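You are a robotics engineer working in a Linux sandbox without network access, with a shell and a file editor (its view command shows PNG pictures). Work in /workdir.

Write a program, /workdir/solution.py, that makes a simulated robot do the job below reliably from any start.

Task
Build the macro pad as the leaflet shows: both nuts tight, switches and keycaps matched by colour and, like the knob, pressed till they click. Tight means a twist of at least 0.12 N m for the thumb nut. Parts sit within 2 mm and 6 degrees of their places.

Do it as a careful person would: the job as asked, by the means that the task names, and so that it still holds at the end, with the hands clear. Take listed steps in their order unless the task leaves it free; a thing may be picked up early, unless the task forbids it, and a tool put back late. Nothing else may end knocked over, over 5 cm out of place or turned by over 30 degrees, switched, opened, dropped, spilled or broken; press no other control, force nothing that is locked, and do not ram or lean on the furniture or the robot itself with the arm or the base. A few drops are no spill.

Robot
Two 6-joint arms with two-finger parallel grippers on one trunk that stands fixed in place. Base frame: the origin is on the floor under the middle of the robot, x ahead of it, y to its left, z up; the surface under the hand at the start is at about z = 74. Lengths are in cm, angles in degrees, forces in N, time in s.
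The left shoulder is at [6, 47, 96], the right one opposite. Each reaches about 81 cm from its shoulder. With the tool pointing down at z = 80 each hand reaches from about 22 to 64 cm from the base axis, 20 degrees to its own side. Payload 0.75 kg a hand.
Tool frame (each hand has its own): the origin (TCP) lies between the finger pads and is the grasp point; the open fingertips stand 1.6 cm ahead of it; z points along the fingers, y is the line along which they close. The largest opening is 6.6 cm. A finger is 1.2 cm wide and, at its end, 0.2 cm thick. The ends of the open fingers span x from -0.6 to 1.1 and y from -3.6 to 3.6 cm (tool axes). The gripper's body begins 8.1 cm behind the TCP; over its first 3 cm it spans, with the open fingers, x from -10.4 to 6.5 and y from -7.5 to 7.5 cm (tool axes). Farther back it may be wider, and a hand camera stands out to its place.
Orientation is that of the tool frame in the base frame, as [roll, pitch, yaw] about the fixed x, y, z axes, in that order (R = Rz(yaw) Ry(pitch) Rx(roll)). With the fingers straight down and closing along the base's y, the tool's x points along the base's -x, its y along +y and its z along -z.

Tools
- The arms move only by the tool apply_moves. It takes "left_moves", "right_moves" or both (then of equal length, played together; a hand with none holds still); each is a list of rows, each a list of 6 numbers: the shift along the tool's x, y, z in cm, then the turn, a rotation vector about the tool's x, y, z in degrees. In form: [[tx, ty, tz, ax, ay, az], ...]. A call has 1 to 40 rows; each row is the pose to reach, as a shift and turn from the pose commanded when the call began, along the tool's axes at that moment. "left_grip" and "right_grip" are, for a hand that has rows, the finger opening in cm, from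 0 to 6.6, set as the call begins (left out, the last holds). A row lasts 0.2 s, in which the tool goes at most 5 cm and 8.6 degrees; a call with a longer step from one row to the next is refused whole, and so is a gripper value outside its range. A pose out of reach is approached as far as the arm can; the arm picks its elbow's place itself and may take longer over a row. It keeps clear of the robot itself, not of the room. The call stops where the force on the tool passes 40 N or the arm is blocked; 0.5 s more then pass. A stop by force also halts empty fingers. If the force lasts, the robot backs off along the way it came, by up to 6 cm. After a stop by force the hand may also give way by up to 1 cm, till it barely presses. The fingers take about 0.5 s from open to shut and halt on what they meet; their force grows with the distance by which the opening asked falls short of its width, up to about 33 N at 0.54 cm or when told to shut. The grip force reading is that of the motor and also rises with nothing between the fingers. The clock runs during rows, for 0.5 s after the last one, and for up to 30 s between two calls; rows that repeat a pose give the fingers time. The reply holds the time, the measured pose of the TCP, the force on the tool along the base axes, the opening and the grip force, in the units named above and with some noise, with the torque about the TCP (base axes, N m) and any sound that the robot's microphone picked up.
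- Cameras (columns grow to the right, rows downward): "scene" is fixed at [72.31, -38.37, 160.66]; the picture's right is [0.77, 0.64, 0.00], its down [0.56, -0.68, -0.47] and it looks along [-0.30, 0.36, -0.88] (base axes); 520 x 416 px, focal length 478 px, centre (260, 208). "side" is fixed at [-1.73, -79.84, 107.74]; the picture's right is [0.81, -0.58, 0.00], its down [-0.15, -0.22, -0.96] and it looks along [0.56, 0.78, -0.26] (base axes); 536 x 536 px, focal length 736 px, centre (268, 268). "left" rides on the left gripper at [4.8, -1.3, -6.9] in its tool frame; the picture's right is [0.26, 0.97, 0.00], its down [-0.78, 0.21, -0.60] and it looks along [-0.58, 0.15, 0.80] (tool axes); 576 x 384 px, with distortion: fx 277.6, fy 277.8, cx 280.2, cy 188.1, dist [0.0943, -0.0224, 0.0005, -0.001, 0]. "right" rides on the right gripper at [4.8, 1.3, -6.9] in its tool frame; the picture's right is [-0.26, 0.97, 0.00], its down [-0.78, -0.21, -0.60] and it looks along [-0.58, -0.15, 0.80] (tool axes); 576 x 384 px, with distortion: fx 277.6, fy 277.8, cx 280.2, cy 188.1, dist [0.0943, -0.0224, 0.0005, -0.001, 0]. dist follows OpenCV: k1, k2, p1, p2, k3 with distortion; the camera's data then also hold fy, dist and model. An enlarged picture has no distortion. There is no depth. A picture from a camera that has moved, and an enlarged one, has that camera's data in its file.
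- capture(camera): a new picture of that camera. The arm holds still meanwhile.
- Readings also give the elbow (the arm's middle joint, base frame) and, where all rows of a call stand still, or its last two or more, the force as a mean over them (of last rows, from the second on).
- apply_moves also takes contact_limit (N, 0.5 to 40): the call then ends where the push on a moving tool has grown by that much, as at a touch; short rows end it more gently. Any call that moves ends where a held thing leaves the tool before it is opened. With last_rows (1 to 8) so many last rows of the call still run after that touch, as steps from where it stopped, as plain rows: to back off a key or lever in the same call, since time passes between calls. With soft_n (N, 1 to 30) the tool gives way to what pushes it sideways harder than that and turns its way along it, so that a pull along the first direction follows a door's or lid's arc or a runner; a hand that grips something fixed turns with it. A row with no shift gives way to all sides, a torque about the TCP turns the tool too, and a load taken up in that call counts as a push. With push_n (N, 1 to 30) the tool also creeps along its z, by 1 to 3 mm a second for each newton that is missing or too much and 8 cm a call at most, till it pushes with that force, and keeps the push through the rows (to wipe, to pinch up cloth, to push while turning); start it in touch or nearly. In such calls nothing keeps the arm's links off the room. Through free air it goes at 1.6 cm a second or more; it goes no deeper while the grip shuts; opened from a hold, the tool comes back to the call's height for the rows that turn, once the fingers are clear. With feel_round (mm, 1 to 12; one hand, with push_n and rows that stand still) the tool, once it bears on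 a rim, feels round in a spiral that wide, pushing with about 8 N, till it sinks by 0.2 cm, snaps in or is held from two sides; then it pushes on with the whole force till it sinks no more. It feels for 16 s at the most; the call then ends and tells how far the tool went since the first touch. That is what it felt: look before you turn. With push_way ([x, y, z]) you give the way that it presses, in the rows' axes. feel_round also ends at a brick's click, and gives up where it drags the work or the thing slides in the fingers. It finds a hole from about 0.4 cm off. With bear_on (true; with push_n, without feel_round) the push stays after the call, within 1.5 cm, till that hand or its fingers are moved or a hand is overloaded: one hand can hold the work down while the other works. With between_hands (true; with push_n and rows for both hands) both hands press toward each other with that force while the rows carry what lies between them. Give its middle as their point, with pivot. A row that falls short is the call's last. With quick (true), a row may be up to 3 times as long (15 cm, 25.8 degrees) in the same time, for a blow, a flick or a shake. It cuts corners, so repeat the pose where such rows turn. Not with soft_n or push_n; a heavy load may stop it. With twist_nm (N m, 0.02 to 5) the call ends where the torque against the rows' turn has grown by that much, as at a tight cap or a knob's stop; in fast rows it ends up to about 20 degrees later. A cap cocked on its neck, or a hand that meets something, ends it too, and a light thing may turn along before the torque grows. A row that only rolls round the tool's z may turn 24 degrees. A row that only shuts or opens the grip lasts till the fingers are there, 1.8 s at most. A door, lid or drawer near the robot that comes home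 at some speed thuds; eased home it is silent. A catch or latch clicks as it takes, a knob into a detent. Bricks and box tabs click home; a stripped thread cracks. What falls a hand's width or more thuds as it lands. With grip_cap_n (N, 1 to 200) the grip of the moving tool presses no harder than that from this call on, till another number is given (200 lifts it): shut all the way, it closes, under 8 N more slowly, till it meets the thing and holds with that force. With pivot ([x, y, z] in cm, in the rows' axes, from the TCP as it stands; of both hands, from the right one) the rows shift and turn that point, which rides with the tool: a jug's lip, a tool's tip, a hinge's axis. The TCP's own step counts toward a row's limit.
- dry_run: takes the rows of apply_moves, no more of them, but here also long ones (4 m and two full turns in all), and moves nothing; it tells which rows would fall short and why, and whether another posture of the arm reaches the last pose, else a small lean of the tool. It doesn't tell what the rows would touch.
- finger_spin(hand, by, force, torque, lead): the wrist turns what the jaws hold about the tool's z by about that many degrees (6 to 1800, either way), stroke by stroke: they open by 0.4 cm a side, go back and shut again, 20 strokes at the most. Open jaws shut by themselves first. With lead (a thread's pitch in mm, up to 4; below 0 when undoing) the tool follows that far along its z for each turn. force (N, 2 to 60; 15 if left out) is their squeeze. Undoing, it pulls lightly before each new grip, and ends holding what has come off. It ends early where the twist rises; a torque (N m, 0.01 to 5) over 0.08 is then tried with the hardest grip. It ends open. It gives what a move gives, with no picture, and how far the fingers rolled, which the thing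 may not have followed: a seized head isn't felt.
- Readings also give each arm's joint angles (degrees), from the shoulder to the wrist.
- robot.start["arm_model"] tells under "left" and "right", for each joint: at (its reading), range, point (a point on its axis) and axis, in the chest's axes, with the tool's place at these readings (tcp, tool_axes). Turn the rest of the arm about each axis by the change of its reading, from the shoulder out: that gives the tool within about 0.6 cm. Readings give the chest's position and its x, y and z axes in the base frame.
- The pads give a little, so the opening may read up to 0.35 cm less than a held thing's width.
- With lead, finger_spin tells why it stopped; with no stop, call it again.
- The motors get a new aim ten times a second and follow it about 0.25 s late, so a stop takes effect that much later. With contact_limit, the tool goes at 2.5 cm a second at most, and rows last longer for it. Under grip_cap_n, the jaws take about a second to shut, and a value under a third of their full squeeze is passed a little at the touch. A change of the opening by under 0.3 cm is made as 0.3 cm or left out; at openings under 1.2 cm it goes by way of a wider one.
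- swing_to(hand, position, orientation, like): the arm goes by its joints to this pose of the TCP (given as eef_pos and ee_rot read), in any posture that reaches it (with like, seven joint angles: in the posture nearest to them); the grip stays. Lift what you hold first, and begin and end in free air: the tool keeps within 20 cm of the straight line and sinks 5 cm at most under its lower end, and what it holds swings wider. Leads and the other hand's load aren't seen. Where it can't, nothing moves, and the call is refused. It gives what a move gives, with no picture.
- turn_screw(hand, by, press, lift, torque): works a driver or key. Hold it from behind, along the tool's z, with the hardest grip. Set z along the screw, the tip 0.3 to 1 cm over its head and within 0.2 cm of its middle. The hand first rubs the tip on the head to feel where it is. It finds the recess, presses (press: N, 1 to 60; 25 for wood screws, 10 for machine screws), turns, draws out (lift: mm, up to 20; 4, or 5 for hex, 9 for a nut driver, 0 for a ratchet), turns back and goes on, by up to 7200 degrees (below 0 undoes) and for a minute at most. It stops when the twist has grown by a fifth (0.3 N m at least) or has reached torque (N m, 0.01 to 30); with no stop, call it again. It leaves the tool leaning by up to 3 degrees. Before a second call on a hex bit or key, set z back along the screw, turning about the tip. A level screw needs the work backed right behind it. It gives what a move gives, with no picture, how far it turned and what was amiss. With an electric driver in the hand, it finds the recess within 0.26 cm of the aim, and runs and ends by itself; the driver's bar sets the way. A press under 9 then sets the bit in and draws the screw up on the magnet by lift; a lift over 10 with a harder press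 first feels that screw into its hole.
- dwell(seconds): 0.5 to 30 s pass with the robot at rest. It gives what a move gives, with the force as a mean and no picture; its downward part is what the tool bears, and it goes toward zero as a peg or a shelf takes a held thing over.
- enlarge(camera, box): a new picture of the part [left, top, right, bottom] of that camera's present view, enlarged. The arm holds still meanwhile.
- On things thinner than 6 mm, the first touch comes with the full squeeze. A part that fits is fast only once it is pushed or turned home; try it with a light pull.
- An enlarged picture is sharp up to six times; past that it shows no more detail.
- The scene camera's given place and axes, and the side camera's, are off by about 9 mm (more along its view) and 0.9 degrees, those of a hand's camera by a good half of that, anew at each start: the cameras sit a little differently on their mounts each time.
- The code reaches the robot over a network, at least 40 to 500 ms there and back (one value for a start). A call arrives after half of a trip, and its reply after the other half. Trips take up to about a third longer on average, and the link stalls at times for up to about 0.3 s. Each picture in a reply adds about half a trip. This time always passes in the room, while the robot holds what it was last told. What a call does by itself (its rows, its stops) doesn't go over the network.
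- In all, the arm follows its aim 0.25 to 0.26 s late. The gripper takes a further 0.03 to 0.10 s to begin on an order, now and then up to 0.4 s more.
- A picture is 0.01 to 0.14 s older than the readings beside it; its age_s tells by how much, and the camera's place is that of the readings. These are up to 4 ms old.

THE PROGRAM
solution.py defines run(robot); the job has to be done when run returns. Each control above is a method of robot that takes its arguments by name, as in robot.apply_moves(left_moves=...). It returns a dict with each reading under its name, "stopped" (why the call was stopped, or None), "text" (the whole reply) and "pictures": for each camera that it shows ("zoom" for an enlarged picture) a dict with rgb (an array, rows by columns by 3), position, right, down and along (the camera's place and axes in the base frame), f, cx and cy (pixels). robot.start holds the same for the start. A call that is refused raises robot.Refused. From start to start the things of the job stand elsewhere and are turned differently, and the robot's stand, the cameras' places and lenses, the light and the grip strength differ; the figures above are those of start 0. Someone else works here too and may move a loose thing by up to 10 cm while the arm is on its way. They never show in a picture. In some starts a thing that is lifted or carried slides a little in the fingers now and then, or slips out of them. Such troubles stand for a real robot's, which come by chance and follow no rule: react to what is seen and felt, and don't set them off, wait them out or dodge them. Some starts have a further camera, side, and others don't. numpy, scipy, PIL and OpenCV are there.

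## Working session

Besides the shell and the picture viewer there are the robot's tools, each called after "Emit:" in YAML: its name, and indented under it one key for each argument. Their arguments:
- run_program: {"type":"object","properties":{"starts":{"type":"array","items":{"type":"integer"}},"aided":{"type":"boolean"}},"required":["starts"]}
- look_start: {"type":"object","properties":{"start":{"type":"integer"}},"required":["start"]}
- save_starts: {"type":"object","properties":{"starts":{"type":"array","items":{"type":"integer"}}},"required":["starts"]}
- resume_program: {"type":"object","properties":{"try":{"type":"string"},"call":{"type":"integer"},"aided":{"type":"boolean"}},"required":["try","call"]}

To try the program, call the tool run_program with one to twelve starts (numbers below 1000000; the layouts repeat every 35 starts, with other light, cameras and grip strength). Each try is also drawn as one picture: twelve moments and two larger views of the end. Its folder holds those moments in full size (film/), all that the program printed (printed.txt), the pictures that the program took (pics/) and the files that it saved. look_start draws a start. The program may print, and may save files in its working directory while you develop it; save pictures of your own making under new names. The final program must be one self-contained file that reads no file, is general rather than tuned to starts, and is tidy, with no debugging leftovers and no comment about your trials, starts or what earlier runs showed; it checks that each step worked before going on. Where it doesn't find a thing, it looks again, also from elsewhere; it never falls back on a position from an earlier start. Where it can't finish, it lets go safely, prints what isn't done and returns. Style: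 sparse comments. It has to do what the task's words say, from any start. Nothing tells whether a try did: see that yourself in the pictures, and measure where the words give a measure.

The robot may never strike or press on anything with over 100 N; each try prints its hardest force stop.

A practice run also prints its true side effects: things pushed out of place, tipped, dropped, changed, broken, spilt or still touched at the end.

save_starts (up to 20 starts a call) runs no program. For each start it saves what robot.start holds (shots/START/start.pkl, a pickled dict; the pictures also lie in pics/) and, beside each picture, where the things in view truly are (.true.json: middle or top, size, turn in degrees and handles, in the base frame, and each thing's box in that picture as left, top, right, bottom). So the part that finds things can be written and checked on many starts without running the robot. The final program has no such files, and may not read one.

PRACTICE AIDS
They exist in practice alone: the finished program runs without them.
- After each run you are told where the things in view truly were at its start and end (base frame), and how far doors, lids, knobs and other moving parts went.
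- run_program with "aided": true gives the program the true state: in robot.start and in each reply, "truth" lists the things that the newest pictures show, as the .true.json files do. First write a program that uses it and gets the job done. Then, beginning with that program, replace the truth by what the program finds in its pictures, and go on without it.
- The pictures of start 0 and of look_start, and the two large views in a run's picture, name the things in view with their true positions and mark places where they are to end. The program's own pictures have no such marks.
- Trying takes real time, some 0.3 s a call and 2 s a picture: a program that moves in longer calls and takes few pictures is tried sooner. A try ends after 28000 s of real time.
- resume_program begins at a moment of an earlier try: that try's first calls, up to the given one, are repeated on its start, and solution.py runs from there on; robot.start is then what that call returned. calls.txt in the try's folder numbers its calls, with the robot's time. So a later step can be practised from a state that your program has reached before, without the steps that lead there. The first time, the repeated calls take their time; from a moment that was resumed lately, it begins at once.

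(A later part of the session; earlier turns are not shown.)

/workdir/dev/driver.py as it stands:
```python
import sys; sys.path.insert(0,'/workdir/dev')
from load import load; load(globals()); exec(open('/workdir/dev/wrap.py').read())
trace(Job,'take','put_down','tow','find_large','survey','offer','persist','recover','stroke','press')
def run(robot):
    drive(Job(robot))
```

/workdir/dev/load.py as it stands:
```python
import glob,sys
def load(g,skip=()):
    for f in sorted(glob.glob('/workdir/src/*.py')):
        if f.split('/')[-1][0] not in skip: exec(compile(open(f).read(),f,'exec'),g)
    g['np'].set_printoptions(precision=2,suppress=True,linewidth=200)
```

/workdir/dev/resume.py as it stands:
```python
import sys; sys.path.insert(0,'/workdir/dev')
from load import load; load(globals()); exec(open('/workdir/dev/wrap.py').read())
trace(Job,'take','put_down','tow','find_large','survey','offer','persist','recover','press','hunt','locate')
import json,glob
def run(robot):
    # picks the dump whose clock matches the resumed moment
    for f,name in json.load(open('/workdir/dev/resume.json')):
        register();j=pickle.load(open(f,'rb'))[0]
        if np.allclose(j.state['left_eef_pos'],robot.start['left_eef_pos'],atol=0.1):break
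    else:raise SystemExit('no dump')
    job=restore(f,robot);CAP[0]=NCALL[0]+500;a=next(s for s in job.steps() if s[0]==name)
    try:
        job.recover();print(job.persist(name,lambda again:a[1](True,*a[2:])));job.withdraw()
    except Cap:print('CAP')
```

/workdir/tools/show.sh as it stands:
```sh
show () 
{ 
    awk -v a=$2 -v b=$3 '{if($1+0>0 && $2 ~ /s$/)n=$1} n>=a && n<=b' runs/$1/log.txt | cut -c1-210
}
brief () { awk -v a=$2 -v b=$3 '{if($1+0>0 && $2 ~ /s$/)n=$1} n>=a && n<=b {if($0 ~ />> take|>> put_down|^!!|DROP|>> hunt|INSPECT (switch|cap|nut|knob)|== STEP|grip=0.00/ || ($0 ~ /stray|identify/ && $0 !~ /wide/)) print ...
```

```bash
cd /workdir; echo '[["/workdir/runs/053_start220/92_drop.pk","the board"],["/workdir/runs/053_start227/385_drop.pk","nut 1"],["/workdir/runs/053_start221/109_drop.pk","the board"]]' > dev/resume.json; cp dev/resume.py solution.py; head -5 runs/053_start220/calls.txt; sed -n 90,94p runs/053_start220/calls.txt | cut -c1-150
```

```text
1 2.6 s apply_moves
2 4.4 s apply_moves
3 4.5 s enlarge
4 6.5 s apply_moves
5 6.7 s enlarge
90 174.9 s apply_moves
91 176.2 s apply_moves
92 177.9 s apply_moves
93 178.8 s apply_moves
94 180.2 s apply_moves
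```

Emit:
resume_program:
  try: "053_start220"
  call: 92

```text
start 220: the program ran to its end; ended at 289 s after 62 calls; force stops 0; side effects: none; picture: runs/054_start220/film.png
truly, at the start (base frame, cm): macro pad case middle [48.6, 20.9, 75.6], turned -83.0 degrees; circuit board middle [37.1, 43.2, 76.5], turned 30.0 degrees; switch plate middle [46.5, 43.4, 75.5], turned -72.0 degrees; thumb nut middle [36.4, 19.9, 74.5], turned 148.0 degrees; thumb nut middle [31.5, 22.8, 74.5], turned -73.0 degrees; pad switch middle [26.8, 13.5, 74.8], turned -143.0 degrees; pad switch middle [44.6, -8.7, 74.8], turned 147.0 degrees; pad switch middle [40.7, -4.0, 74.8], turned -94.0 degrees; pad switch middle [41.9, -12.8, 74.8], turned -122.0 degrees; pad switch middle [39.5, 6.3, 74.8], turned 128.0 degrees; pad switch middle [32.7, 3.4, 74.8], turned -57.0 degrees; pad switch middle [44.9, 4.6, 74.8], turned -81.0 degrees; pad keycap middle [40.1, 10.6, 74.6], turned -116.0 degrees; pad keycap middle [46.2, 8.7, 74.6], turned -81.0 degrees; pad keycap middle [38.3, 0.2, 74.6], turned -128.0 degrees; pad keycap middle [51.0, -6.5, 74.6], turned -125.0 degrees
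truly, at the end (base frame, cm): macro pad case middle [48.6, 20.9, 75.6], turned -83.0 degrees; circuit board middle [48.9, 20.9, 76.5], turned -83.0 degrees; switch plate middle [46.5, 43.4, 75.5], turned -72.0 degrees; thumb nut middle [36.4, 19.9, 74.5], turned 148.0 degrees; thumb nut middle [31.5, 22.8, 74.5], turned -73.0 degrees; pad switch middle [26.8, 13.5, 74.8], turned -143.0 degrees; pad switch middle [44.6, -8.7, 74.8], turned 147.0 degrees; pad switch middle [40.7, -4.0, 74.8], turned -94.0 degrees; pad switch middle [41.9, -12.8, 74.8], turned -122.0 degrees; pad switch middle [39.5, 6.3, 74.8], turned 128.0 degrees; pad switch middle [32.7, 3.4, 74.8], turned -57.0 degrees; pad switch middle [44.9, 4.6, 74.8], turned -81.0 degrees; pad keycap middle [40.1, 10.6, 74.6], turned -116.0 degrees; pad keycap middle [46.2, 8.7, 74.6], turned -81.0 degrees; pad keycap middle [38.3, 0.2, 74.6], turned -128.0 degrees; pad keycap middle [51.0, -6.5, 74.6], turned -125.0 degrees
True [150]
```

Emit:
resume_program:
  try: "053_start227"
  call: 385

```text
start 227: the program ran to its end; ended at 973 s after 137 calls; force stops 0; side effects: none; picture: runs/055_start227/film.png
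truly, at the start (base frame, cm): macro pad case middle [44.8, 10.6, 75.6], turned -178.0 degrees; circuit board middle [29.7, 34.5, 76.0], turned 179.0 degrees; switch plate middle [46.6, 30.0, 75.5], turned -87.0 degrees; thumb nut middle [37.8, 19.0, 74.5], turned 174.0 degrees; thumb nut middle [30.1, 2.7, 74.5], turned -150.0 degrees; pad switch middle [34.4, 1.2, 74.8], turned 142.0 degrees; pad switch middle [23.3, 4.4, 74.8], turned -22.0 degrees; pad switch middle [31.7, -2.7, 74.8], turned -88.0 degrees; pad switch middle [31.5, -15.8, 74.8], turned -119.0 degrees; pad switch middle [39.8, 1.5, 74.8], turned -39.0 degrees; pad switch middle [47.3, 3.4, 74.8], turned 29.0 degrees; pad switch middle [39.5, -4.9, 74.8], turned -87.0 degrees; pad keycap middle [43.7, -2.9, 74.6], turned -161.0 degrees; pad keycap middle [53.3, 2.8, 74.6], turned -73.0 degrees; pad keycap middle [45.9, -12.6, 74.6], turned 113.0 degrees; pad keycap middle [38.3, -12.2, 74.6], turned 89.0 degrees
truly, at the end (base frame, cm): macro pad case middle [43.8, 12.5, 75.6], turned -162.0 degrees; circuit board middle [43.9, 12.2, 76.5], turned -162.0 degrees; switch plate middle [43.8, 12.5, 76.0], turned -162.0 degrees; thumb nut middle [37.8, 19.0, 74.5], turned 174.0 degrees; thumb nut middle [49.9, 14.5, 76.8], turned 177.0 degrees; pad switch middle [34.4, 1.2, 74.8], turned 142.0 degrees; pad switch middle [23.3, 4.4, 74.8], turned -22.0 degrees; pad switch middle [31.7, -2.7, 74.8], turned -88.0 degrees; pad switch middle [31.5, -15.8, 74.8], turned -119.0 degrees; pad switch middle [39.8, 1.5, 74.8], turned -39.0 degrees; pad switch middle [47.3, 3.4, 74.8], turned 29.0 degrees; pad switch middle [39.5, -4.9, 74.8], turned -87.0 degrees; pad keycap middle [43.7, -2.9, 74.6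], turned -161.0 degrees; pad keycap middle [53.3, 2.8, 74.6], turned -73.0 degrees; pad keycap middle [45.9, -12.6, 74.6], turned 113.0 degrees; pad keycap middle [38.3, -12.2, 74.6], turned 89.0 degrees
True [518]
```

```bash
cd /workdir; cp dev/driver.py solution.py; df -h /workdir | tail -1; du -sh runs
```

```text
/dev/vda        252G   18G   64G  22% /
16G	runs
```

Emit:
run_program:
  starts: [229,230,231,232,233,234,235,236,237,238,239,240]

```text
start 229: the program ran to its end; ended at 2146 s after 1301 calls; force stops 0; side effects: none; picture: runs/056_start229/film.png
truly, at the start (base frame, cm): macro pad case middle [47.0, 15.8, 75.6], turned 107.0 degrees; circuit board middle [38.9, 45.9, 75.3], turned 47.0 degrees; switch plate middle [49.6, 33.7, 75.5], turned -116.0 degrees; thumb nut middle [31.2, 8.7, 74.5], turned 171.0 degrees; thumb nut middle [32.6, 12.6, 74.5], turned 104.0 degrees; pad switch middle [37.8, 3.1, 74.8], turned 143.0 degrees; pad switch middle [30.0, 2.8, 74.8], turned -82.0 degrees; pad switch middle [27.6, -9.2, 74.8], turned -61.0 degrees; pad switch middle [48.7, -25.7, 74.8], turned 15.0 degrees; pad switch middle [38.6, 11.4, 74.8], turned -84.0 degrees; pad switch middle [33.7, -6.1, 74.8], turned -95.0 degrees; pad switch middle [54.5, -10.1, 74.8], turned -101.0 degrees; pad keycap middle [45.2, 2.4, 74.6], turned 21.0 degrees; pad keycap middle [46.5, -4.3, 74.6], turned -91.0 degrees; pad keycap middle [37.8, -9.9, 74.6], turned -111.0 degrees; pad keycap middle [47.7, -21.6, 74.6], turned 110.0 degrees
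truly, at the end (base frame, cm): macro pad case middle [41.6, 16.2, 75.6], turned 125.0 degrees; circuit board middle [41.4, 16.0, 76.5], turned 125.0 degrees; switch plate middle [41.6, 16.2, 76.0], turned 125.0 degrees; thumb nut middle [37.9, 21.4, 76.8], turned 168.0 degrees; thumb nut middle [45.3, 11.0, 76.8], turned 104.0 degrees; pad switch middle [45.2, 14.0, 76.6], turned 125.0 degrees; pad switch middle [42.6, 12.1, 76.6], turned -54.0 degrees; pad switch middle [40.6, 20.3, 76.6], turned -55.0 degrees; pad switch middle [43.7, 16.1, 76.6], turned 35.0 degrees; pad switch middle [39.5, 16.4, 76.6], turned -145.0 degrees; pad switch middle [42.2, 18.2, 76.6], turned -145.0 degrees; pad switch middle [41.0, 14.2, 76.6], turned -55.0 degrees; pad keycap middle [42.2, 18.2, 77.5], turned 125.0 degrees; pad keycap middle [39.5, 16.4, 77.5], turned 124.0 degrees; pad keycap middle [43.7, 16.1, 77.5], turned -145.0 degrees; pad keycap middle [42.6, 12.1, 77.5], turned 126.0 degrees
the board: the fingers do not get down beside the part [96]
end cpu 58 real 1951 [1301]

start 230: the program ran to its end; ended at 2500 s after 1505 calls; force stops 0; side effects: none; picture: runs/056_start230/film.png
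truly, at the start (base frame, cm): macro pad case middle [49.0, 11.0, 75.6], turned -78.0 degrees; circuit board middle [33.7, 11.1, 75.3], turned 168.0 degrees; switch plate middle [51.0, 33.0, 75.5], turned -81.0 degrees; thumb nut middle [37.0, 21.8, 74.5], turned -137.0 degrees; thumb nut middle [36.3, 15.5, 74.5], turned -54.0 degrees; pad switch middle [34.2, 3.0, 74.8], turned -101.0 degrees; pad switch middle [19.6, 3.3, 74.8], turned -152.0 degrees; pad switch middle [32.0, -8.4, 74.8], turned 51.0 degrees; pad switch middle [28.7, -18.8, 74.8], turned -38.0 degrees; pad switch middle [37.9, 0.5, 74.8], turned 47.0 degrees; pad switch middle [39.9, -6.9, 74.8], turned -96.0 degrees; pad switch middle [36.4, -7.0, 74.8], turned -109.0 degrees; pad keycap middle [42.7, -2.5, 74.6], turned -119.0 degrees; pad keycap middle [47.3, -4.1, 74.6], turned -113.0 degrees; pad keycap middle [41.6, -13.8, 74.6], turned -121.0 degrees; pad keycap middle [56.8, -16.3, 74.6], turned 46.0 degrees
truly, at the end (base frame, cm): macro pad case middle [45.8, 12.6, 75.6], turned -100.0 degrees; circuit board middle [46.1, 12.5, 76.5], turned -100.0 degrees; switch plate middle [45.9, 12.5, 76.0], turned -100.0 degrees; thumb nut middle [44.7, 6.3, 76.8], turned -136.0 degrees; thumb nut middle [47.0, 18.9, 76.8], turned -50.0 degrees; pad switch middle [45.0, 16.7, 76.6], turned -100.0 degrees; pad switch middle [48.2, 16.1, 76.6], turned 170.0 degrees; pad switch middle [43.6, 9.0, 76.6], turned -10.0 degrees; pad switch middle [44.5, 14.1, 76.6], turned -100.0 degrees; pad switch middle [47.2, 11.0, 76.6], turned -10.0 degrees; pad switch middle [44.1, 11.5, 76.6], turned 170.0 degrees; pad switch middle [47.7, 13.5, 76.6], turned 170.0 degrees; pad keycap middle [44.1, 11.5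, 77.5], turned 170.0 degrees; pad keycap middle [47.2, 11.0, 77.5], turned 170.0 degrees; pad keycap middle [44.5, 14.1, 77.5], turned 170.0 degrees; pad keycap middle [48.2, 16.1, 77.5], turned -10.0 degrees
the purple switch: the purple switch does not enter its place [849]
end cpu 81 real 2215 [1505]

start 231: the program ran to its end; ended at 2249 s after 1252 calls; force stops 0; side effects: none; picture: runs/056_start231/film.png
truly, at the start (base frame, cm): macro pad case middle [47.0, 8.0, 75.6], turned -90.0 degrees; circuit board middle [36.0, 14.2, 75.9], turned -140.0 degrees; switch plate middle [48.9, 31.2, 75.5], turned -73.0 degrees; thumb nut middle [31.9, 14.0, 74.5], turned -48.0 degrees; thumb nut middle [34.4, 5.3, 74.5], turned -110.0 degrees; pad switch middle [38.3, -5.1, 74.8], turned -135.0 degrees; pad switch middle [21.1, 2.5, 74.8], turned -20.0 degrees; pad switch middle [45.0, -20.2, 74.8], turned 160.0 degrees; pad switch middle [29.2, -22.1, 74.8], turned -149.0 degrees; pad switch middle [54.4, 5.9, 74.8], turned -79.0 degrees; pad switch middle [45.4, -7.6, 74.8], turned -77.0 degrees; pad switch middle [40.3, -14.5, 74.8], turned -119.0 degrees; pad keycap middle [52.4, -4.6, 74.6], turned -62.0 degrees; pad keycap middle [42.5, -2.8, 74.6], turned -100.0 degrees; pad keycap middle [38.1, -9.5, 74.6], turned -27.0 degrees; pad keycap middle [44.3, -12.7, 74.6], turned -120.0 degrees
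truly, at the end (base frame, cm): macro pad case middle [45.5, 11.0, 75.6], turned -127.0 degrees; circuit board middle [45.6, 10.9, 76.5], turned -127.0 degrees; switch plate middle [45.4, 11.0, 76.0], turned -127.0 degrees; thumb nut middle [41.6, 5.9, 76.8], turned -35.0 degrees; thumb nut middle [49.3, 16.2, 76.8], turned -83.0 degrees; pad switch middle [38.3, -5.1, 74.8], turned -135.0 degrees; pad switch middle [17.8, -6.8, 74.8], turned -17.0 degrees; pad switch middle [45.0, -20.2, 74.8], turned 160.0 degrees; pad switch middle [29.2, -22.1, 74.8], turned -149.0 degrees; pad switch middle [45.9, 9.0, 76.6], turned 143.0 degrees; pad switch middle [45.4, -7.6, 74.8], turned -77.0 degrees; pad switch middle [47.5, 11.1, 76.6], turned 143.0 degrees; pad keycap middle [52.4, -4.6, 74.6], turned -62.0 degrees; pad keycap middle [42.5, -2.8, 74.6], turned -100.0 degrees; pad keycap middle [38.1, -9.5, 74.6], turned -27.0 degrees; pad keycap middle [44.3, -12.7, 74.6], turned -120.0 degrees
nut 2: stopped in row 3 (left hand): the held thing left the tool; the commanded pose is now the  [426]
the red switch: the switch is not to be found [688]
the red switch: the switch is not to be found [764]
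the red switch: the switch is not to be found [851]
the red switch: the switch is not to be found [928]
the red switch: the switch is not to be found [1012]
the red switch: the switch is not to be found [1089]
the red switch: the switch is not to be found [1174]
the red switch: the switch is not to be found [1248]
FAILED the red switch [1248]
end cpu 250 real 1986 [1252]

start 232: the program ran to its end; ended at 2383 s after 1387 calls; force stops 0; side effects: none; picture: runs/056_start232/film.png
truly, at the start (base frame, cm): macro pad case middle [46.6, 11.1, 75.6], turned -87.0 degrees; circuit board middle [29.5, 30.4, 76.0], turned 70.0 degrees; switch plate middle [45.0, 31.0, 75.5], turned -77.0 degrees; thumb nut middle [31.7, 10.7, 74.5], turned -26.0 degrees; thumb nut middle [40.3, 7.8, 74.5], turned 179.0 degrees; pad switch middle [30.6, 3.2, 74.8], turned -42.0 degrees; pad switch middle [22.7, -4.2, 74.8], turned 62.0 degrees; pad switch middle [36.3, -24.1, 74.8], turned 134.0 degrees; pad switch middle [27.4, -19.8, 74.8], turned 40.0 degrees; pad switch middle [52.8, 7.1, 74.8], turned -170.0 degrees; pad switch middle [45.7, -0.3, 74.8], turned -93.0 degrees; pad switch middle [33.8, -11.1, 74.8], turned -60.0 degrees; pad keycap middle [40.1, -5.1, 74.6], turned -179.0 degrees; pad keycap middle [47.6, -5.6, 74.6], turned -83.0 degrees; pad keycap middle [42.4, -9.0, 74.6], turned -136.0 degrees; pad keycap middle [43.2, -19.2, 74.6], turned -91.0 degrees
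truly, at the end (base frame, cm): macro pad case middle [42.9, 11.1, 75.6], turned -114.0 degrees; circuit board middle [43.2, 10.9, 76.5], turned -114.0 degrees; switch plate middle [42.9, 11.1, 76.0], turned -114.0 degrees; thumb nut middle [45.5, 17.0, 76.8], turned -7.0 degrees; thumb nut middle [40.3, 5.3, 76.8], turned -166.0 degrees; pad switch middle [43.0, 15.3, 76.6], turned -114.0 degrees; pad switch middle [46.0, 14.0, 76.6], turned -24.0 degrees; pad switch middle [39.8, 8.2, 76.6], turned 65.0 degrees; pad switch middle [42.0, 12.9, 76.6], turned -24.0 degrees; pad switch middle [43.8, 9.2, 76.6], turned 66.0 degrees; pad switch middle [40.9, 10.5, 76.6], turned 156.0 degrees; pad switch middle [44.9, 11.6, 76.6], turned -114.0 degrees; pad keycap middle [40.9, 10.5, 77.5], turned 66.0 degrees; pad keycap middle [43.8, 9.2, 77.5], turned -114.0 degrees; pad keycap middle [42.0, 12.9, 77.5], turned 156.0 degrees; pad keycap middle [46.0, 14.0, 77.5], turned -114.0 degrees
the knob: stopped in row 25 (right hand): the held thing left the tool; the commanded pose is now th [1293]
end cpu 68 real 2113 [1387]

start 233: the program ran to its end; ended at 2150 s after 1341 calls; force stops 0; side effects: none; picture: runs/056_start233/film.png
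truly, at the start (base frame, cm): macro pad case middle [51.9, 1.2, 75.6], turned 99.0 degrees; circuit board middle [32.3, 24.0, 76.0], turned 178.0 degrees; switch plate middle [46.5, 23.9, 75.5], turned -87.0 degrees; thumb nut middle [34.4, 12.0, 74.5], turned 114.0 degrees; thumb nut middle [28.4, 0.9, 74.5], turned 159.0 degrees; pad switch middle [34.7, -8.9, 74.8], turned 128.0 degrees; pad switch middle [22.8, -7.1, 74.8], turned 137.0 degrees; pad switch middle [22.5, -11.7, 74.8], turned 126.0 degrees; pad switch middle [37.7, -17.2, 74.8], turned 18.0 degrees; pad switch middle [35.9, 7.6, 74.8], turned -148.0 degrees; pad switch middle [42.3, -11.6, 74.8], turned -68.0 degrees; pad switch middle [36.8, -21.2, 74.8], turned -91.0 degrees; pad keycap middle [38.6, 0.3, 74.6], turned -102.0 degrees; pad keycap middle [46.7, -12.4, 74.6], turned -68.0 degrees; pad keycap middle [50.4, -18.9, 74.6], turned -101.0 degrees; pad keycap middle [36.8, -30.8, 74.6], turned -145.0 degrees
truly, at the end (base frame, cm): macro pad case middle [35.4, 8.9, 75.6], turned 148.0 degrees; circuit board middle [35.2, 8.6, 76.5], turned 148.0 degrees; switch plate middle [35.3, 8.9, 76.0], turned 148.0 degrees; thumb nut middle [29.9, 12.3, 76.8], turned 140.0 degrees; thumb nut middle [40.8, 5.5, 76.8], turned 160.0 degrees; pad switch middle [39.5, 8.2, 76.6], turned 148.0 degrees; pad switch middle [37.8, 5.4, 76.6], turned -122.0 degrees; pad switch middle [32.9, 12.3, 76.6], turned -122.0 degrees; pad switch middle [37.3, 9.5, 76.6], turned 58.0 degrees; pad switch middle [33.4, 8.2, 76.6], turned -122.0 degrees; pad switch middle [35.1, 10.9, 76.6], turned -32.0 degrees; pad switch middle [35.6, 6.8, 76.6], turned -122.0 degrees; pad keycap middle [35.1, 10.9, 77.5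], turned -32.0 degrees; pad keycap middle [33.4, 8.2, 77.5], turned 59.0 degrees; pad keycap middle [37.3, 9.5, 77.5], turned -32.0 degrees; pad keycap middle [37.8, 5.4, 77.5], turned -122.0 degrees
end cpu 61 real 1966 [1341]

start 234: the program ran to its end; ended at 2440 s after 1494 calls; force stops 0; side effects: none; picture: runs/056_start234/film.png
truly, at the start (base frame, cm): macro pad case middle [45.1, 3.3, 75.6], turned -114.0 degrees; circuit board middle [29.2, 7.9, 76.0], turned 64.0 degrees; switch plate middle [50.8, 24.9, 75.5], turned -71.0 degrees; thumb nut middle [30.2, -2.9, 74.5], turned 83.0 degrees; pad switch middle [25.6, -2.5, 74.8], turned 68.0 degrees; pad switch middle [33.8, -16.8, 74.8], turned -76.0 degrees; pad switch middle [40.1, -23.8, 74.8], turned 66.0 degrees; pad switch middle [26.2, -13.2, 74.8], turned -146.0 degrees; pad switch middle [42.1, -11.8, 74.8], turned -70.0 degrees; pad switch middle [33.1, -7.2, 74.8], turned -70.0 degrees; pad switch middle [37.3, -19.7, 74.8], turned -103.0 degrees; pad keycap middle [48.8, -9.0, 74.6], turned 32.0 degrees; pad keycap middle [45.5, -16.1, 74.6], turned -97.0 degrees; pad keycap middle [53.9, -24.3, 74.6], turned -89.0 degrees; pad keycap middle [44.8, -28.3, 74.6], turned 150.0 degrees; pad keycap middle [55.0, -6.4, 74.6], turned -38.0 degrees
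truly, at the end (base frame, cm): macro pad case middle [38.9, 9.5, 75.6], turned -177.0 degrees; circuit board middle [38.9, 9.2, 76.5], turned -177.0 degrees; switch plate middle [38.9, 9.4, 76.0], turned -177.0 degrees; thumb nut middle [32.5, 9.1, 76.8], turned 131.0 degrees; thumb nut middle [45.2, 9.9, 76.8], turned 86.0 degrees; pad switch middle [42.7, 11.2, 76.6], turned -177.0 degrees; pad switch middle [42.9, 8.1, 76.6], turned 93.0 degrees; pad switch middle [34.9, 10.8, 76.6], turned -176.0 degrees; pad switch middle [40.1, 11.1, 76.6], turned 3.0 degrees; pad switch middle [37.7, 7.7, 76.6], turned 3.0 degrees; pad switch middle [37.5, 10.9, 76.6], turned 93.0 degrees; pad switch middle [40.3, 7.9, 76.6], turned 3.0 degrees; pad keycap middle [37.5, 10.9, 77.5], turned 93.0 degrees; pad keycap middle [37.7, 7.7, 77.5], turned 5.0 degrees; pad keycap middle [40.1, 11.1, 77.5], turned 3.0 degrees; pad keycap middle [42.9, 8.1, 77.5], turned -86.0 degrees
end cpu 80 real 2150 [1494]

start 235: the program ran to its end; ended at 2447 s after 1236 calls; force stops 0; side effects: none; picture: runs/056_start235/film.png
truly, at the start (base frame, cm): macro pad case middle [50.2, 16.1, 75.6], turned -77.0 degrees; circuit board middle [29.2, 28.3, 75.3], turned 116.0 degrees; switch plate middle [48.3, 34.7, 75.5], turned -103.0 degrees; thumb nut middle [26.7, 13.7, 74.5], turned -167.0 degrees; thumb nut middle [38.2, -0.4, 74.5], turned -59.0 degrees; pad switch middle [38.8, 6.2, 74.8], turned 116.0 degrees; pad switch middle [26.3, 9.4, 74.8], turned -73.0 degrees; pad switch middle [39.2, -11.0, 74.8], turned -124.0 degrees; pad switch middle [37.8, -16.4, 74.8], turned -48.0 degrees; pad switch middle [31.5, 11.0, 74.8], turned -122.0 degrees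; pad switch middle [39.3, -4.3, 74.8], turned -123.0 degrees; pad switch middle [31.4, 0.6, 74.8], turned -97.0 degrees; pad keycap middle [43.7, -0.2, 74.6], turned -78.0 degrees; pad keycap middle [43.3, -4.2, 74.6], turned -78.0 degrees; pad keycap middle [46.0, -14.8, 74.6], turned 150.0 degrees; pad keycap middle [46.4, -20.7, 74.6], turned -70.0 degrees
truly, at the end (base frame, cm): macro pad case middle [46.0, 16.4, 75.6], turned -105.0 degrees; circuit board middle [46.3, 16.3, 76.5], turned -105.0 degrees; switch plate middle [46.0, 16.4, 76.0], turned -105.0 degrees; thumb nut middle [44.4, 10.3, 76.8], turned -176.0 degrees; thumb nut middle [47.7, 22.6, 76.8], turned -42.0 degrees; pad switch middle [45.5, 20.6, 76.6], turned 75.0 degrees; pad switch middle [48.6, 19.8, 76.6], turned -105.0 degrees; pad switch middle [43.4, 13.1, 76.6], turned 165.0 degrees; pad switch middle [44.8, 18.1, 76.6], turned -105.0 degrees; pad switch middle [47.2, 14.7, 76.6], turned 165.0 degrees; pad switch middle [44.1, 15.6, 76.6], turned 165.0 degrees; pad switch middle [47.9, 17.3, 76.6], turned -105.0 degrees; pad keycap middle [44.1, 15.6, 77.5], turned -105.0 degrees; pad keycap middle [47.2, 14.7, 77.5], turned -105.0 degrees; pad keycap middle [44.8, 18.1, 77.5], turned 75.0 degrees; pad keycap middle [48.6, 19.8, 77.5], turned -106.0 degrees
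end cpu 58 real 2237 [1236]

start 236: the program ran to its end; ended at 2257 s after 1422 calls; force stops 0; side effects: none; picture: runs/056_start236/film.png
truly, at the start (base frame, cm): macro pad case middle [54.4, 10.3, 75.6], turned 117.0 degrees; circuit board middle [37.2, 30.9, 75.5], turned -160.0 degrees; switch plate middle [54.6, 30.6, 75.5], turned -92.0 degrees; thumb nut middle [36.2, 10.1, 74.5], turned -164.0 degrees; thumb nut middle [35.1, 14.4, 74.5], turned 139.0 degrees; pad switch middle [37.5, 2.6, 74.8], turned 108.0 degrees; pad switch middle [37.2, -1.6, 74.8], turned -125.0 degrees; pad switch middle [29.5, -2.6, 74.8], turned -18.0 degrees; pad switch middle [36.6, -13.4, 74.8], turned -129.0 degrees; pad switch middle [42.5, -2.3, 74.8], turned -98.0 degrees; pad switch middle [59.8, -4.8, 74.8], turned 78.0 degrees; pad switch middle [44.4, -7.0, 74.8], turned -125.0 degrees; pad keycap middle [44.2, 4.1, 74.6], turned -75.0 degrees; pad keycap middle [45.7, -11.4, 74.6], turned -83.0 degrees; pad keycap middle [50.5, -12.1, 74.6], turned -124.0 degrees; pad keycap middle [52.9, -27.2, 74.6], turned -84.0 degrees
truly, at the end (base frame, cm): macro pad case middle [43.2, 16.0, 75.6], turned 131.0 degrees; circuit board middle [43.0, 15.8, 76.5], turned 131.0 degrees; switch plate middle [43.3, 16.0, 76.0], turned 131.0 degrees; thumb nut middle [39.0, 20.9, 76.8], turned -167.0 degrees; thumb nut middle [47.4, 11.2, 76.8], turned 126.0 degrees; pad switch middle [47.0, 14.1, 76.6], turned 131.0 degrees; pad switch middle [44.6, 12.0, 76.6], turned -140.0 degrees; pad switch middle [41.9, 20.0, 76.6], turned -49.0 degrees; pad switch middle [45.3, 16.1, 76.6], turned -139.0 degrees; pad switch middle [41.2, 16.0,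 76.6], turned -139.0 degrees; pad switch middle [43.6, 18.0, 76.6], turned 41.0 degrees; pad switch middle [42.9, 14.0, 76.6], turned -139.0 degrees; pad keycap middle [43.6, 18.0, 77.5], turned -49.0 degrees; pad keycap middle [41.2, 16.0, 77.5], turned -49.0 degrees; pad keycap middle [45.3, 16.1, 77.5], turned -139.0 degrees; pad keycap middle [44.6, 12.0, 77.5], turned -50.0 degrees
end cpu 56 real 2096 [1422]

start 237: the program ran to its end; ended at 2823 s after 1532 calls; force stops 0; side effects: none; picture: runs/056_start237/film.png
truly, at the start (base frame, cm): macro pad case middle [49.3, 4.9, 75.6], turned 123.0 degrees; circuit board middle [33.5, 4.5, 76.0], turned 122.0 degrees; switch plate middle [45.2, 25.4, 75.5], turned -89.0 degrees; thumb nut middle [32.5, -5.5, 74.5], turned -60.0 degrees; pad switch middle [38.8, -6.3, 74.8], turned -99.0 degrees; pad switch middle [37.2, -19.5, 74.8], turned 48.0 degrees; pad switch middle [32.1, -20.5, 74.8], turned 99.0 degrees; pad switch middle [24.2, -22.5, 74.8], turned 174.0 degrees; pad switch middle [48.2, -10.7, 74.8], turned -117.0 degrees; pad switch middle [32.2, -11.7, 74.8], turned 157.0 degrees; pad switch middle [33.8, -15.3, 74.8], turned -171.0 degrees; pad keycap middle [44.6, -6.6, 74.6], turned 28.0 degrees; pad keycap middle [42.1, -12.5, 74.6], turned -78.0 degrees; pad keycap middle [45.2, -18.6, 74.6], turned -129.0 degrees; pad keycap middle [51.8, -26.3, 74.6], turned -110.0 degrees; pad keycap middle [56.0, -7.7, 74.6], turned 135.0 degrees
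truly, at the end (base frame, cm): macro pad case middle [37.2, 8.5, 75.6], turned 160.0 degrees; circuit board middle [37.1, 8.2, 76.5], turned 160.0 degrees; switch plate middle [37.2, 8.5, 76.0], turned 159.0 degrees; thumb nut middle [31.2, 10.7, 76.8], turned -155.0 degrees; thumb nut middle [43.2, 6.2, 76.8], turned 53.0 degrees; pad switch middle [41.4, 8.6, 76.6], turned -110.0 degrees; pad switch middle [40.3, 5.6, 76.6], turned 70.0 degrees; pad switch middle [34.1, 11.3, 76.6], turned 159.0 degrees; pad switch middle [39.0, 9.5, 76.6], turned -110.0 degrees; pad switch middle [35.4, 7.4, 76.6], turned -110.0 degrees; pad switch middle [36.5, 10.4, 76.6], turned 159.0 degrees; pad switch middle [37.9, 6.5, 76.6], turned -110.0 degrees; pad keycap middle [36.5, 10.4, 77.5], turned 69.0 degrees; pad keycap middle [35.4, 7.4, 77.5], turned -20.0 degrees; pad keycap middle [39.0, 9.5, 77.5], turned -110.0 degrees; pad keycap middle [40.3, 5.6, 77.5], turned -20.0 degrees
end cpu 66 real 2495 [1532]

start 238: the program ran to its end; ended at 2278 s after 1379 calls; force stops 0; side effects: none; picture: runs/056_start238/film.png
truly, at the start (base frame, cm): macro pad case middle [53.1, 15.3, 75.6], turned -88.0 degrees; circuit board middle [40.2, 14.0, 76.1], turned 151.0 degrees; switch plate middle [43.5, 33.9, 75.5], turned -85.0 degrees; thumb nut middle [54.5, 28.0, 74.5], turned 21.0 degrees; pad switch middle [44.1, 6.1, 74.8], turned 105.0 degrees; pad switch middle [34.5, -4.1, 74.8], turned -123.0 degrees; pad switch middle [44.0, -7.0, 74.8], turned -110.0 degrees; pad switch middle [41.2, -12.0, 74.8], turned -62.0 degrees; pad switch middle [43.2, -0.8, 74.8], turned -63.0 degrees; pad switch middle [57.2, 3.0, 74.8], turned -1.0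 degrees; pad switch middle [51.0, -6.5, 74.8], turned -54.0 degrees; pad keycap middle [48.6, 4.5, 74.6], turned -148.0 degrees; pad keycap middle [48.8, -11.1, 74.6], turned 43.0 degrees; pad keycap middle [53.1, 0.0, 74.6], turned -111.0 degrees; pad keycap middle [48.8, -16.8, 74.6], turned 137.0 degrees; pad keycap middle [60.6, 11.2, 74.6], turned -108.0 degrees
truly, at the end (base frame, cm): macro pad case middle [49.3, 17.0, 75.6], turned -117.0 degrees; circuit board middle [49.6, 16.8, 76.5], turned -117.0 degrees; switch plate middle [49.3, 16.9, 76.0], turned -117.0 degrees; thumb nut middle [52.2, 22.7, 76.8], turned 11.0 degrees; thumb nut middle [46.4, 11.2, 76.8], turned -137.0 degrees; pad switch middle [49.6, 21.1, 76.6], turned 63.0 degrees; pad switch middle [52.5, 19.7, 76.6], turned 153.0 degrees; pad switch middle [46.1, 14.2, 76.6], turned 153.0 degrees; pad switch middle [48.5, 18.8, 76.6], turned -117.0 degrees; pad switch middle [50.1, 15.1, 76.6], turned -116.0 degrees; pad switch middle [47.3, 16.5, 76.6], turned -117.0 degrees; pad switch middle [51.3, 17.4, 76.6], turned -116.0 degrees; pad keycap middle [47.3, 16.5, 77.5], turned 154.0 degrees; pad keycap middle [50.1, 15.1, 77.5], turned -27.0 degrees; pad keycap middle [48.5, 18.8, 77.5], turned 153.0 degrees; pad keycap middle [52.5, 19.7, 77.5], turned 63.0 degrees
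the board: stopped in row 7 (left hand): the held thing left the tool; the commanded pose is now the  [174]
end cpu 65 real 2081 [1379]

start 239: the program ran to its end; ended at 2185 s after 1255 calls; force stops 0; side effects: none; picture: runs/056_start239/film.png
truly, at the start (base frame, cm): macro pad case middle [44.3, 18.6, 75.6], turned -174.0 degrees; circuit board middle [37.9, 37.1, 76.0], turned -29.0 degrees; switch plate middle [55.1, 36.4, 75.5], turned -75.0 degrees; thumb nut middle [47.4, 6.7, 74.5], turned -101.0 degrees; thumb nut middle [43.4, 5.7, 74.5], turned 103.0 degrees; pad switch middle [51.8, 10.6, 74.8], turned 109.0 degrees; pad switch middle [42.0, -3.1, 74.8], turned -146.0 degrees; pad switch middle [35.2, 1.4, 74.8], turned 172.0 degrees; pad switch middle [27.2, -5.8, 74.8], turned -170.0 degrees; pad switch middle [46.1, 2.0, 74.8], turned -122.0 degrees; pad switch middle [42.4, -7.0, 74.8], turned -36.0 degrees; pad switch middle [42.1, -14.1, 74.8], turned -68.0 degrees; pad keycap middle [54.1, 2.6, 74.6], turned -139.0 degrees; pad keycap middle [58.3, 9.5, 74.6], turned -86.0 degrees; pad keycap middle [45.8, -16.5, 74.6], turned 21.0 degrees; pad keycap middle [52.5, -20.2, 74.6], turned 54.0 degrees
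truly, at the end (base frame, cm): macro pad case middle [44.3, 18.8, 75.6], turned -174.0 degrees; circuit board middle [44.4, 18.5, 76.5], turned -174.0 degrees; switch plate middle [44.4, 18.8, 76.0], turned -175.0 degrees; thumb nut middle [38.0, 18.2, 76.8], turned -113.0 degrees; thumb nut middle [50.7, 19.4, 76.8], turned 114.0 degrees; pad switch middle [48.1, 20.8, 76.6], turned -174.0 degrees; pad switch middle [48.4, 17.6, 76.6], turned 5.0 degrees; pad switch middle [40.4, 20.0, 76.6], turned -85.0 degrees; pad switch middle [45.5, 20.5, 76.6], turned -85.0 degrees; pad switch middle [43.2, 17.1, 76.6], turned -84.0 degrees; pad switch middle [42.9, 20.3, 76.6], turned 5.0 degrees; pad switch middle [45.8, 17.3, 76.6], turned 5.0 degrees; pad keycap middle [42.9, 20.3, 77.5], turned -85.0 degrees; pad keycap middle [43.2, 17.1, 77.5], turned -84.0 degrees; pad keycap middle [45.5, 20.5, 77.5], turned 95.0 degrees; pad keycap middle [48.4, 17.6, 77.5], turned 96.0 degrees
end cpu 57 real 1966 [1255]

start 240: the program ran to its end; ended at 2246 s after 1221 calls; force stops 0; side effects: none; picture: runs/056_start240/film.png
truly, at the start (base frame, cm): macro pad case middle [49.0, 23.7, 75.6], turned -105.0 degrees; circuit board middle [36.5, 15.0, 75.3], turned -46.0 degrees; switch plate middle [48.9, 45.5, 75.5], turned -94.0 degrees; thumb nut middle [30.8, 32.1, 74.5], turned -31.0 degrees; thumb nut middle [32.8, 25.2, 74.5], turned 179.0 degrees; pad switch middle [24.5, 17.6, 74.8], turned 67.0 degrees; pad switch middle [22.5, 11.6, 74.8], turned 27.0 degrees; pad switch middle [51.6, -2.1, 74.8], turned -51.0 degrees; pad switch middle [28.7, 1.5, 74.8], turned -108.0 degrees; pad switch middle [45.4, 8.7, 74.8], turned -94.0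 degrees; pad switch middle [45.3, 12.5, 74.8], turned -109.0 degrees; pad switch middle [43.8, -1.4, 74.8], turned 159.0 degrees; pad keycap middle [41.6, 5.1, 74.6], turned -75.0 degrees; pad keycap middle [46.6, 4.6, 74.6], turned -64.0 degrees; pad keycap middle [36.1, -5.5, 74.6], turned 179.0 degrees; pad keycap middle [38.6, -11.7, 74.6], turned -130.0 degrees
truly, at the end (base frame, cm): macro pad case middle [47.7, 24.0, 75.6], turned -95.0 degrees; circuit board middle [48.1, 23.9, 76.5], turned -95.0 degrees; switch plate middle [47.8, 23.9, 76.0], turned -95.0 degrees; thumb nut middle [48.3, 30.4, 76.8], turned -47.0 degrees; thumb nut middle [47.2, 17.6, 76.8], turned -174.0 degrees; pad switch middle [46.5, 27.9, 76.6], turned -4.0 degrees; pad switch middle [49.7, 27.7, 76.6], turned 85.0 degrees; pad switch middle [45.9, 20.2, 76.6], turned -95.0 degrees; pad switch middle [46.3, 25.4, 76.6], turned 175.0 degrees; pad switch middle [49.3, 22.5, 76.6], turned 175.0 degrees; pad switch middle [46.1, 22.8, 76.6], turned 175.0 degrees; pad switch middle [49.5, 25.1, 76.6], turned 85.0 degrees; pad keycap middle [46.1, 22.8, 77.5], turned -95.0 degrees; pad keycap middle [49.3, 22.5, 77.5], turned 175.0 degrees; pad keycap middle [46.3, 25.4, 77.5], turned 85.0 degrees; pad keycap middle [49.7, 27.7, 77.5], turned 175.0 degrees
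the board: stopped in row 10 (left hand): the held thing left the tool; the commanded pose is now the [102]
the red switch: stopped in row 18 (left hand): the held thing left the tool; the commanded pose is now the [487]
the blue switch: stopped in row 5 (left hand): the held thing left the tool; the commanded pose is now the  [654]
end cpu 59 real 2045 [1221]
```

```bash
cd /workdir; . tools/show.sh; show 056_start231 606 690 | grep -v "^ *\(fit\|search\)" | cut -c1-150 | head -120; ls runs/056_start231/
```

```text
606 1114s l enlar camera=left box=[184, 0, 376, 128] 
607 1116s l apply 9r grip=6.60 -> [27.7, 7.24, 101.93] F[-3.6, 5.5, -1.6] Tz0.04 w6.61 g0.1 
608 1116s l enlar camera=left box=[184, 0, 376, 128] 
<< survey 
609 1120s l apply 14r grip=6.60 -> [48.68, 13.75, 90.57] F[-3.6, 2.7, 0.4] Tz0.06 w6.61 g0.1 
610 1120s l enlar camera=left box=[178, 0, 385, 137] 
611 1122s l apply 7r grip=6.60 -> [45.7, 9.99, 90.45] F[-5.9, 6.8, -1.1] Tz-0.08 w6.61 g0.1 
612 1122s l enlar camera=left box=[174, 0, 381, 137] 
613 1124s l apply 7r grip=6.60 -> [42.58, 6.0, 90.54] F[-5.2, 7.6, -0.3] Tz-0.05 w6.61 g0.0 
614 1124s l enlar camera=left box=[178, 0, 382, 136] 
      stray red switch 0.52 [46.37 15.18 76.21] tilt 160 wide
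      stray red switch 0.46 [48.89 13.3  76.28] tilt 160 wide
      stray red switch 0.48 [43.29 10.94 75.89] tilt 158 wide
      stray red switch 0.42 [41.92  8.8  74.92] tilt 167 wide
615 1131s l apply 9r grip=6.60 -> [47.48, 13.15, 85.56] F[5.4, -5.3, -0.8] Tz0.05 w6.61 g0.0 
616 1131s l enlar camera=left box=[213, 14, 355, 108] 
      stray red switch 0.41 [46.45 15.07 75.5 ] tilt 156 
617 1134s l apply 7r grip=6.60 -> [44.31, 9.08, 85.04] F[-5.9, 6.2, -0.2] Tz-0.01 w6.61 g0.2 
618 1134s l enlar camera=left box=[209, 16, 352, 111] 
      stray red switch 0.34 [43.36 10.84 75.51] tilt 156 
619 1137s l apply 8r grip=6.60 -> [50.0, 11.53, 85.21] F[-6.7, 5.9, -0.1] Tz-0.01 w6.61 g0.0 
620 1137s l enlar camera=left box=[207, 18, 351, 114] 
      stray red switch 0.36 [49.04 13.15 75.65] tilt 155 
>> survey  25 [1108]
621 1143s l apply 23r grip=6.60 -> [22.25, 39.11, 102.23] F[2.5, -0.9, 1.8] Tz-0.04 w6.61 g0.0 
622 1143s l enlar camera=left box=[184, 0, 376, 128] 
623 1146s l apply 9r grip=6.60 -> [31.56, 37.64, 102.0] F[-4.0, 0.6, -2.4] Tz0.05 w6.61 g0.1 
624 1146s l enlar camera=left box=[184, 0, 376, 128] 
625 1148s l apply 9r grip=6.60 -> [43.1, 36.37, 102.18] F[-4.4, 0.4, -2.8] Tz0.07 w6.61 g0.0 
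626 1148s l enlar camera=left box=[184, 0, 376, 128] 
627 1151s l apply 10r grip=6.60 -> [54.78, 35.62, 102.39] F[-7.9, 0.9, -3.1] Tz-0.05 w6.61 g0.2 
628 1151s l enlar camera=left box=[184, 0, 376, 128] 
629 1153s l apply 7r grip=6.60 -> [59.8, 36.12, 101.83] F[-7.4, 1.3, -2.2] Tz0.04 w6.61 g0.0 
630 1153s l enlar camera=left box=[184, 0, 376, 128] 
631 1156s l apply 11r grip=6.60 -> [58.94, 21.09, 100.86] F[-9.1, 4.8, -3.0] Tz-0.05 w6.61 g0.0 
632 1156s l enlar camera=left box=[184, 0, 376, 128] 
633 1158s l apply 7r grip=6.60 -> [53.76, 19.95, 101.7] F[9.5, -5.3, 1.5] Tz-0.06 w6.61 g0.0 
634 1158s l enlar camera=left box=[184, 0, 376, 128] 
635 1160s l apply 9r grip=6.60 -> [44.09, 19.85, 102.15] F[5.9, -4.3, 2.0] Tz-0.08 w6.61 g0.1 
636 1160s l enlar camera=left box=[184, 0, 376, 128] 
637 1163s l apply 9r grip=6.60 -> [32.95, 21.0, 102.12] F[4.2, -2.6, 0.4] Tz-0.12 w6.61 g0.1 
638 1163s l enlar camera=left box=[184, 0, 376, 128] 
639 1165s l apply 9r grip=6.60 -> [24.17, 21.55, 102.02] F[2.4, -2.0, 1.4] Tz-0.01 w6.61 g0.0 
640 1165s l enlar camera=left box=[184, 0, 376, 128] 
641 1168s l apply 12r -> [26.86, 40.82, 98.07] F[2.4, -1.5, 0.7] Tz0.03 w6.61 g0.1 
642 1173s r apply 19r grip=6.60 -> [23.99, -7.27, 102.44] F[-2.5, -5.0, -2.6] Tz0.06 w6.54 g0.1 
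643 1173s r enlar camera=right box=[184, 0, 376, 128] 
644 1175s r apply 9r grip=6.60 -> [33.01, -6.66, 102.8] F[-5.1, -6.0, -2.6] Tz-0.06 w6.54 g0.1 
645 1175s r enlar camera=right box=[184, 0, 376, 128] 
646 1178s r apply 9r grip=6.60 -> [42.68, -7.63, 102.55] F[-7.4, -6.7, -4.6] Tz-0.05 w6.54 g0.0 
647 1178s r enlar camera=right box=[184, 0, 376, 128] 
648 1180s r apply 8r grip=6.60 -> [49.55, -10.57, 100.78] F[5.8, 5.4, 1.2] Tz-0.06 w6.54 g0.1 
649 1180s r enlar camera=right box=[184, 0, 376, 128] 
650 1182s r apply 7r grip=6.60 -> [55.04, -11.79, 99.19] F[-1.0, -1.2, 1.2] Tz-0.09 w6.54 g0.1 
651 1182s r enlar camera=right box=[184, 0, 376, 128] 
652 1185s r apply 10r grip=6.60 -> [57.99, -24.65, 101.57] F[-9.1, -3.9, -4.4] Tz-0.08 w6.54 g0.0 
653 1185s r enlar camera=right box=[184, 0, 376, 128] 
654 1187s r apply 7r grip=6.60 -> [53.11, -23.39, 102.84] F[7.3, 2.1, 0.7] Tz0.04 w6.54 g0.0 
655 1187s r enlar camera=right box=[184, 0, 376, 128] 
656 1189s r apply 9r grip=6.60 -> [43.09, -23.09, 102.98] F[5.6, 3.4, 1.7] Tz0.07 w6.54 g0.0 
657 1189s r enlar camera=right box=[184, 0, 376, 128] 
658 1192s r apply 9r grip=6.60 -> [31.81, -23.67, 102.82] F[3.5, 3.6, 1.1] Tz0.07 w6.54 g0.0 
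659 1192s r enlar camera=right box=[184, 0, 376, 128] 
660 1194s r apply 9r grip=6.60 -> [22.96, -24.7, 102.99] F[2.9, 2.6, 1.1] Tz0.06 w6.54 g0.0 
661 1194s r enlar camera=right box=[184, 0, 376, 128] 
662 1197s r apply 11r grip=6.60 -> [20.46, -40.03, 103.18] F[0.7, 1.9, 0.8] Tz-0.05 w6.54 g0.1 
663 1197s r enlar camera=right box=[184, 0, 376, 128] 
664 1200s r apply 9r grip=6.60 -> [30.04, -39.34, 102.48] F[-4.0, -0.1, -2.3] Tz-0.08 w6.54 g0.0 
665 1200s r enlar camera=right box=[184, 0, 376, 128] 
666 1202s r apply 10r grip=6.60 -> [42.04, -38.83, 102.56] F[-4.2, 0.1, -2.5] Tz-0.08 w6.54 g0.1 
667 1202s r enlar camera=right box=[184, 0, 376, 128] 
668 1205s r apply 10r grip=6.60 -> [54.03, -38.73, 102.95] F[-9.9, -1.3, -3.1] Tz-0.04 w6.54 g0.0 
669 1205s r enlar camera=right box=[184, 0, 376, 128] 
670 1207s r apply 7r grip=6.60 -> [59.13, -39.1, 102.37] F[-9.7, -1.2, -3.3] Tz-0.06 w6.54 g0.1 
671 1207s r enlar camera=right box=[184, 0, 376, 128] 
<< survey 
672 1215s r apply 19r -> [25.99, -40.1, 98.26] F[4.4, 0.4, 0.8] Tz0.05 w6.54 g0.0 
673 1219s l apply 18r grip=6.60 -> [48.44, 13.67, 90.19] F[-6.5, 5.8, -1.5] Tz0.05 w6.61 g0.0 
674 1219s l enlar camera=left box=[180, 0, 388, 138] 
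675 1221s l apply 7r grip=6.60 -> [45.72, 9.86, 90.32] F[-5.7, 4.7, -1.4] Tz-0.06 w6.61 g0.0 
676 1221s l enlar camera=left box=[176, 0, 384, 138] 
677 1224s l apply 7r grip=6.60 -> [42.64, 5.79, 90.32] F[-5.0, 7.6, -0.6] Tz-0.11 w6.61 g0.0 
678 1224s l enlar camera=left box=[177, 0, 384, 138] 
      stray red switch 0.42 [37.19 37.76 74.89] tilt 152 wide
      stray red switch 0.41 [59.75 27.17 74.92] tilt 162 wide
      stray red switch 0.41 [58.55  0.08 74.89] tilt 151 wide
      stray red switch 0.48 [58.32 -7.67 74.8 ] tilt 118 wide
      stray red switch 0.43 [ 52.69 -46.93  74.94] tilt 34 wide
      stray red switch 0.49 [46.37 15.14 76.1 ] tilt 161 wide
      stray red switch 0.47 [48.92 13.25 76.2 ] tilt 160 wide
      stray red switch 0.49 [43.3  10.92 75.86] tilt 158 wide
      stray red switch 0.46 [41.89  8.81 74.92] tilt 168 wide
679 1241s l apply 8r grip=6.60 -> [44.17, 9.17, 85.01] F[3.2, -4.3, 0.4] Tz0.06 w6.61 g0.1 
680 1241s l enlar camera=left box=[209, 21, 351, 115] 
      stray red switch 0.35 [43.36 10.85 75.46] tilt 155 
681 1244s l apply 7r grip=6.60 -> [47.68, 13.29, 84.92] F[6.4, -5.3, -1.9] Tz0.02 w6.61 g0.0 
682 1244s l enlar camera=left box=[206, 14, 352, 112] 
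      stray red switch 0.37 [46.45 15.07 75.45] tilt 155 
683 1249s l apply 19r -> [26.99, 40.76, 98.32] F[3.3, -1.9, 0.5] Tz-0.05 w6.61 g0.0 
684 1254s r apply 23r grip=6.60 -> [57.29, -9.03, 84.14] F[-8.5, -6.5, -0.3] Tz-0.05 w6.54 g0.0 
685 1254s r enlar camera=right box=[212, 13, 355, 109] 
      stray red switch 0.25 [59.94 -7.77 74.85] tilt 101 
686 1260s r apply 23r -> [26.18, -40.21, 98.21] F[3.9, 1.7, 1.8] Tz0.08 w6.54 g0.2 
687 1265s l apply 20r grip=6.60 -> [50.15, 11.44, 85.47] F[-7.0, 6.6, -0.1] Tz0.02 w6.61 g0.0 
688 1265s l enlar camera=left box=[208, 14, 350, 109] 
      stray red switch 0.38 [49.03 13.15 75.58] tilt 156 
!! the red switch: the switch is not to be found
>> recover [1208]
689 1266s l apply 1r -> [50.22, 11.38, 85.47] F[2.0, -2.3, 0.4] Tz-0.06 w6.61 g0.2 
690 1268s l apply 4r -> [50.18, 11.4, 85.8] F[5.2, -3.7, -1.8] Tz0.02 w6.61 g0.1 
<< recover 
128_s1.pkl
183_s2.pkl
222_s3.pkl
333_s4.pkl
466_s5.pkl
529_s6.pkl
598_s7.pkl
calls.txt
film
film.png
log.txt
ov
pics
printed.txt
solution.py
```

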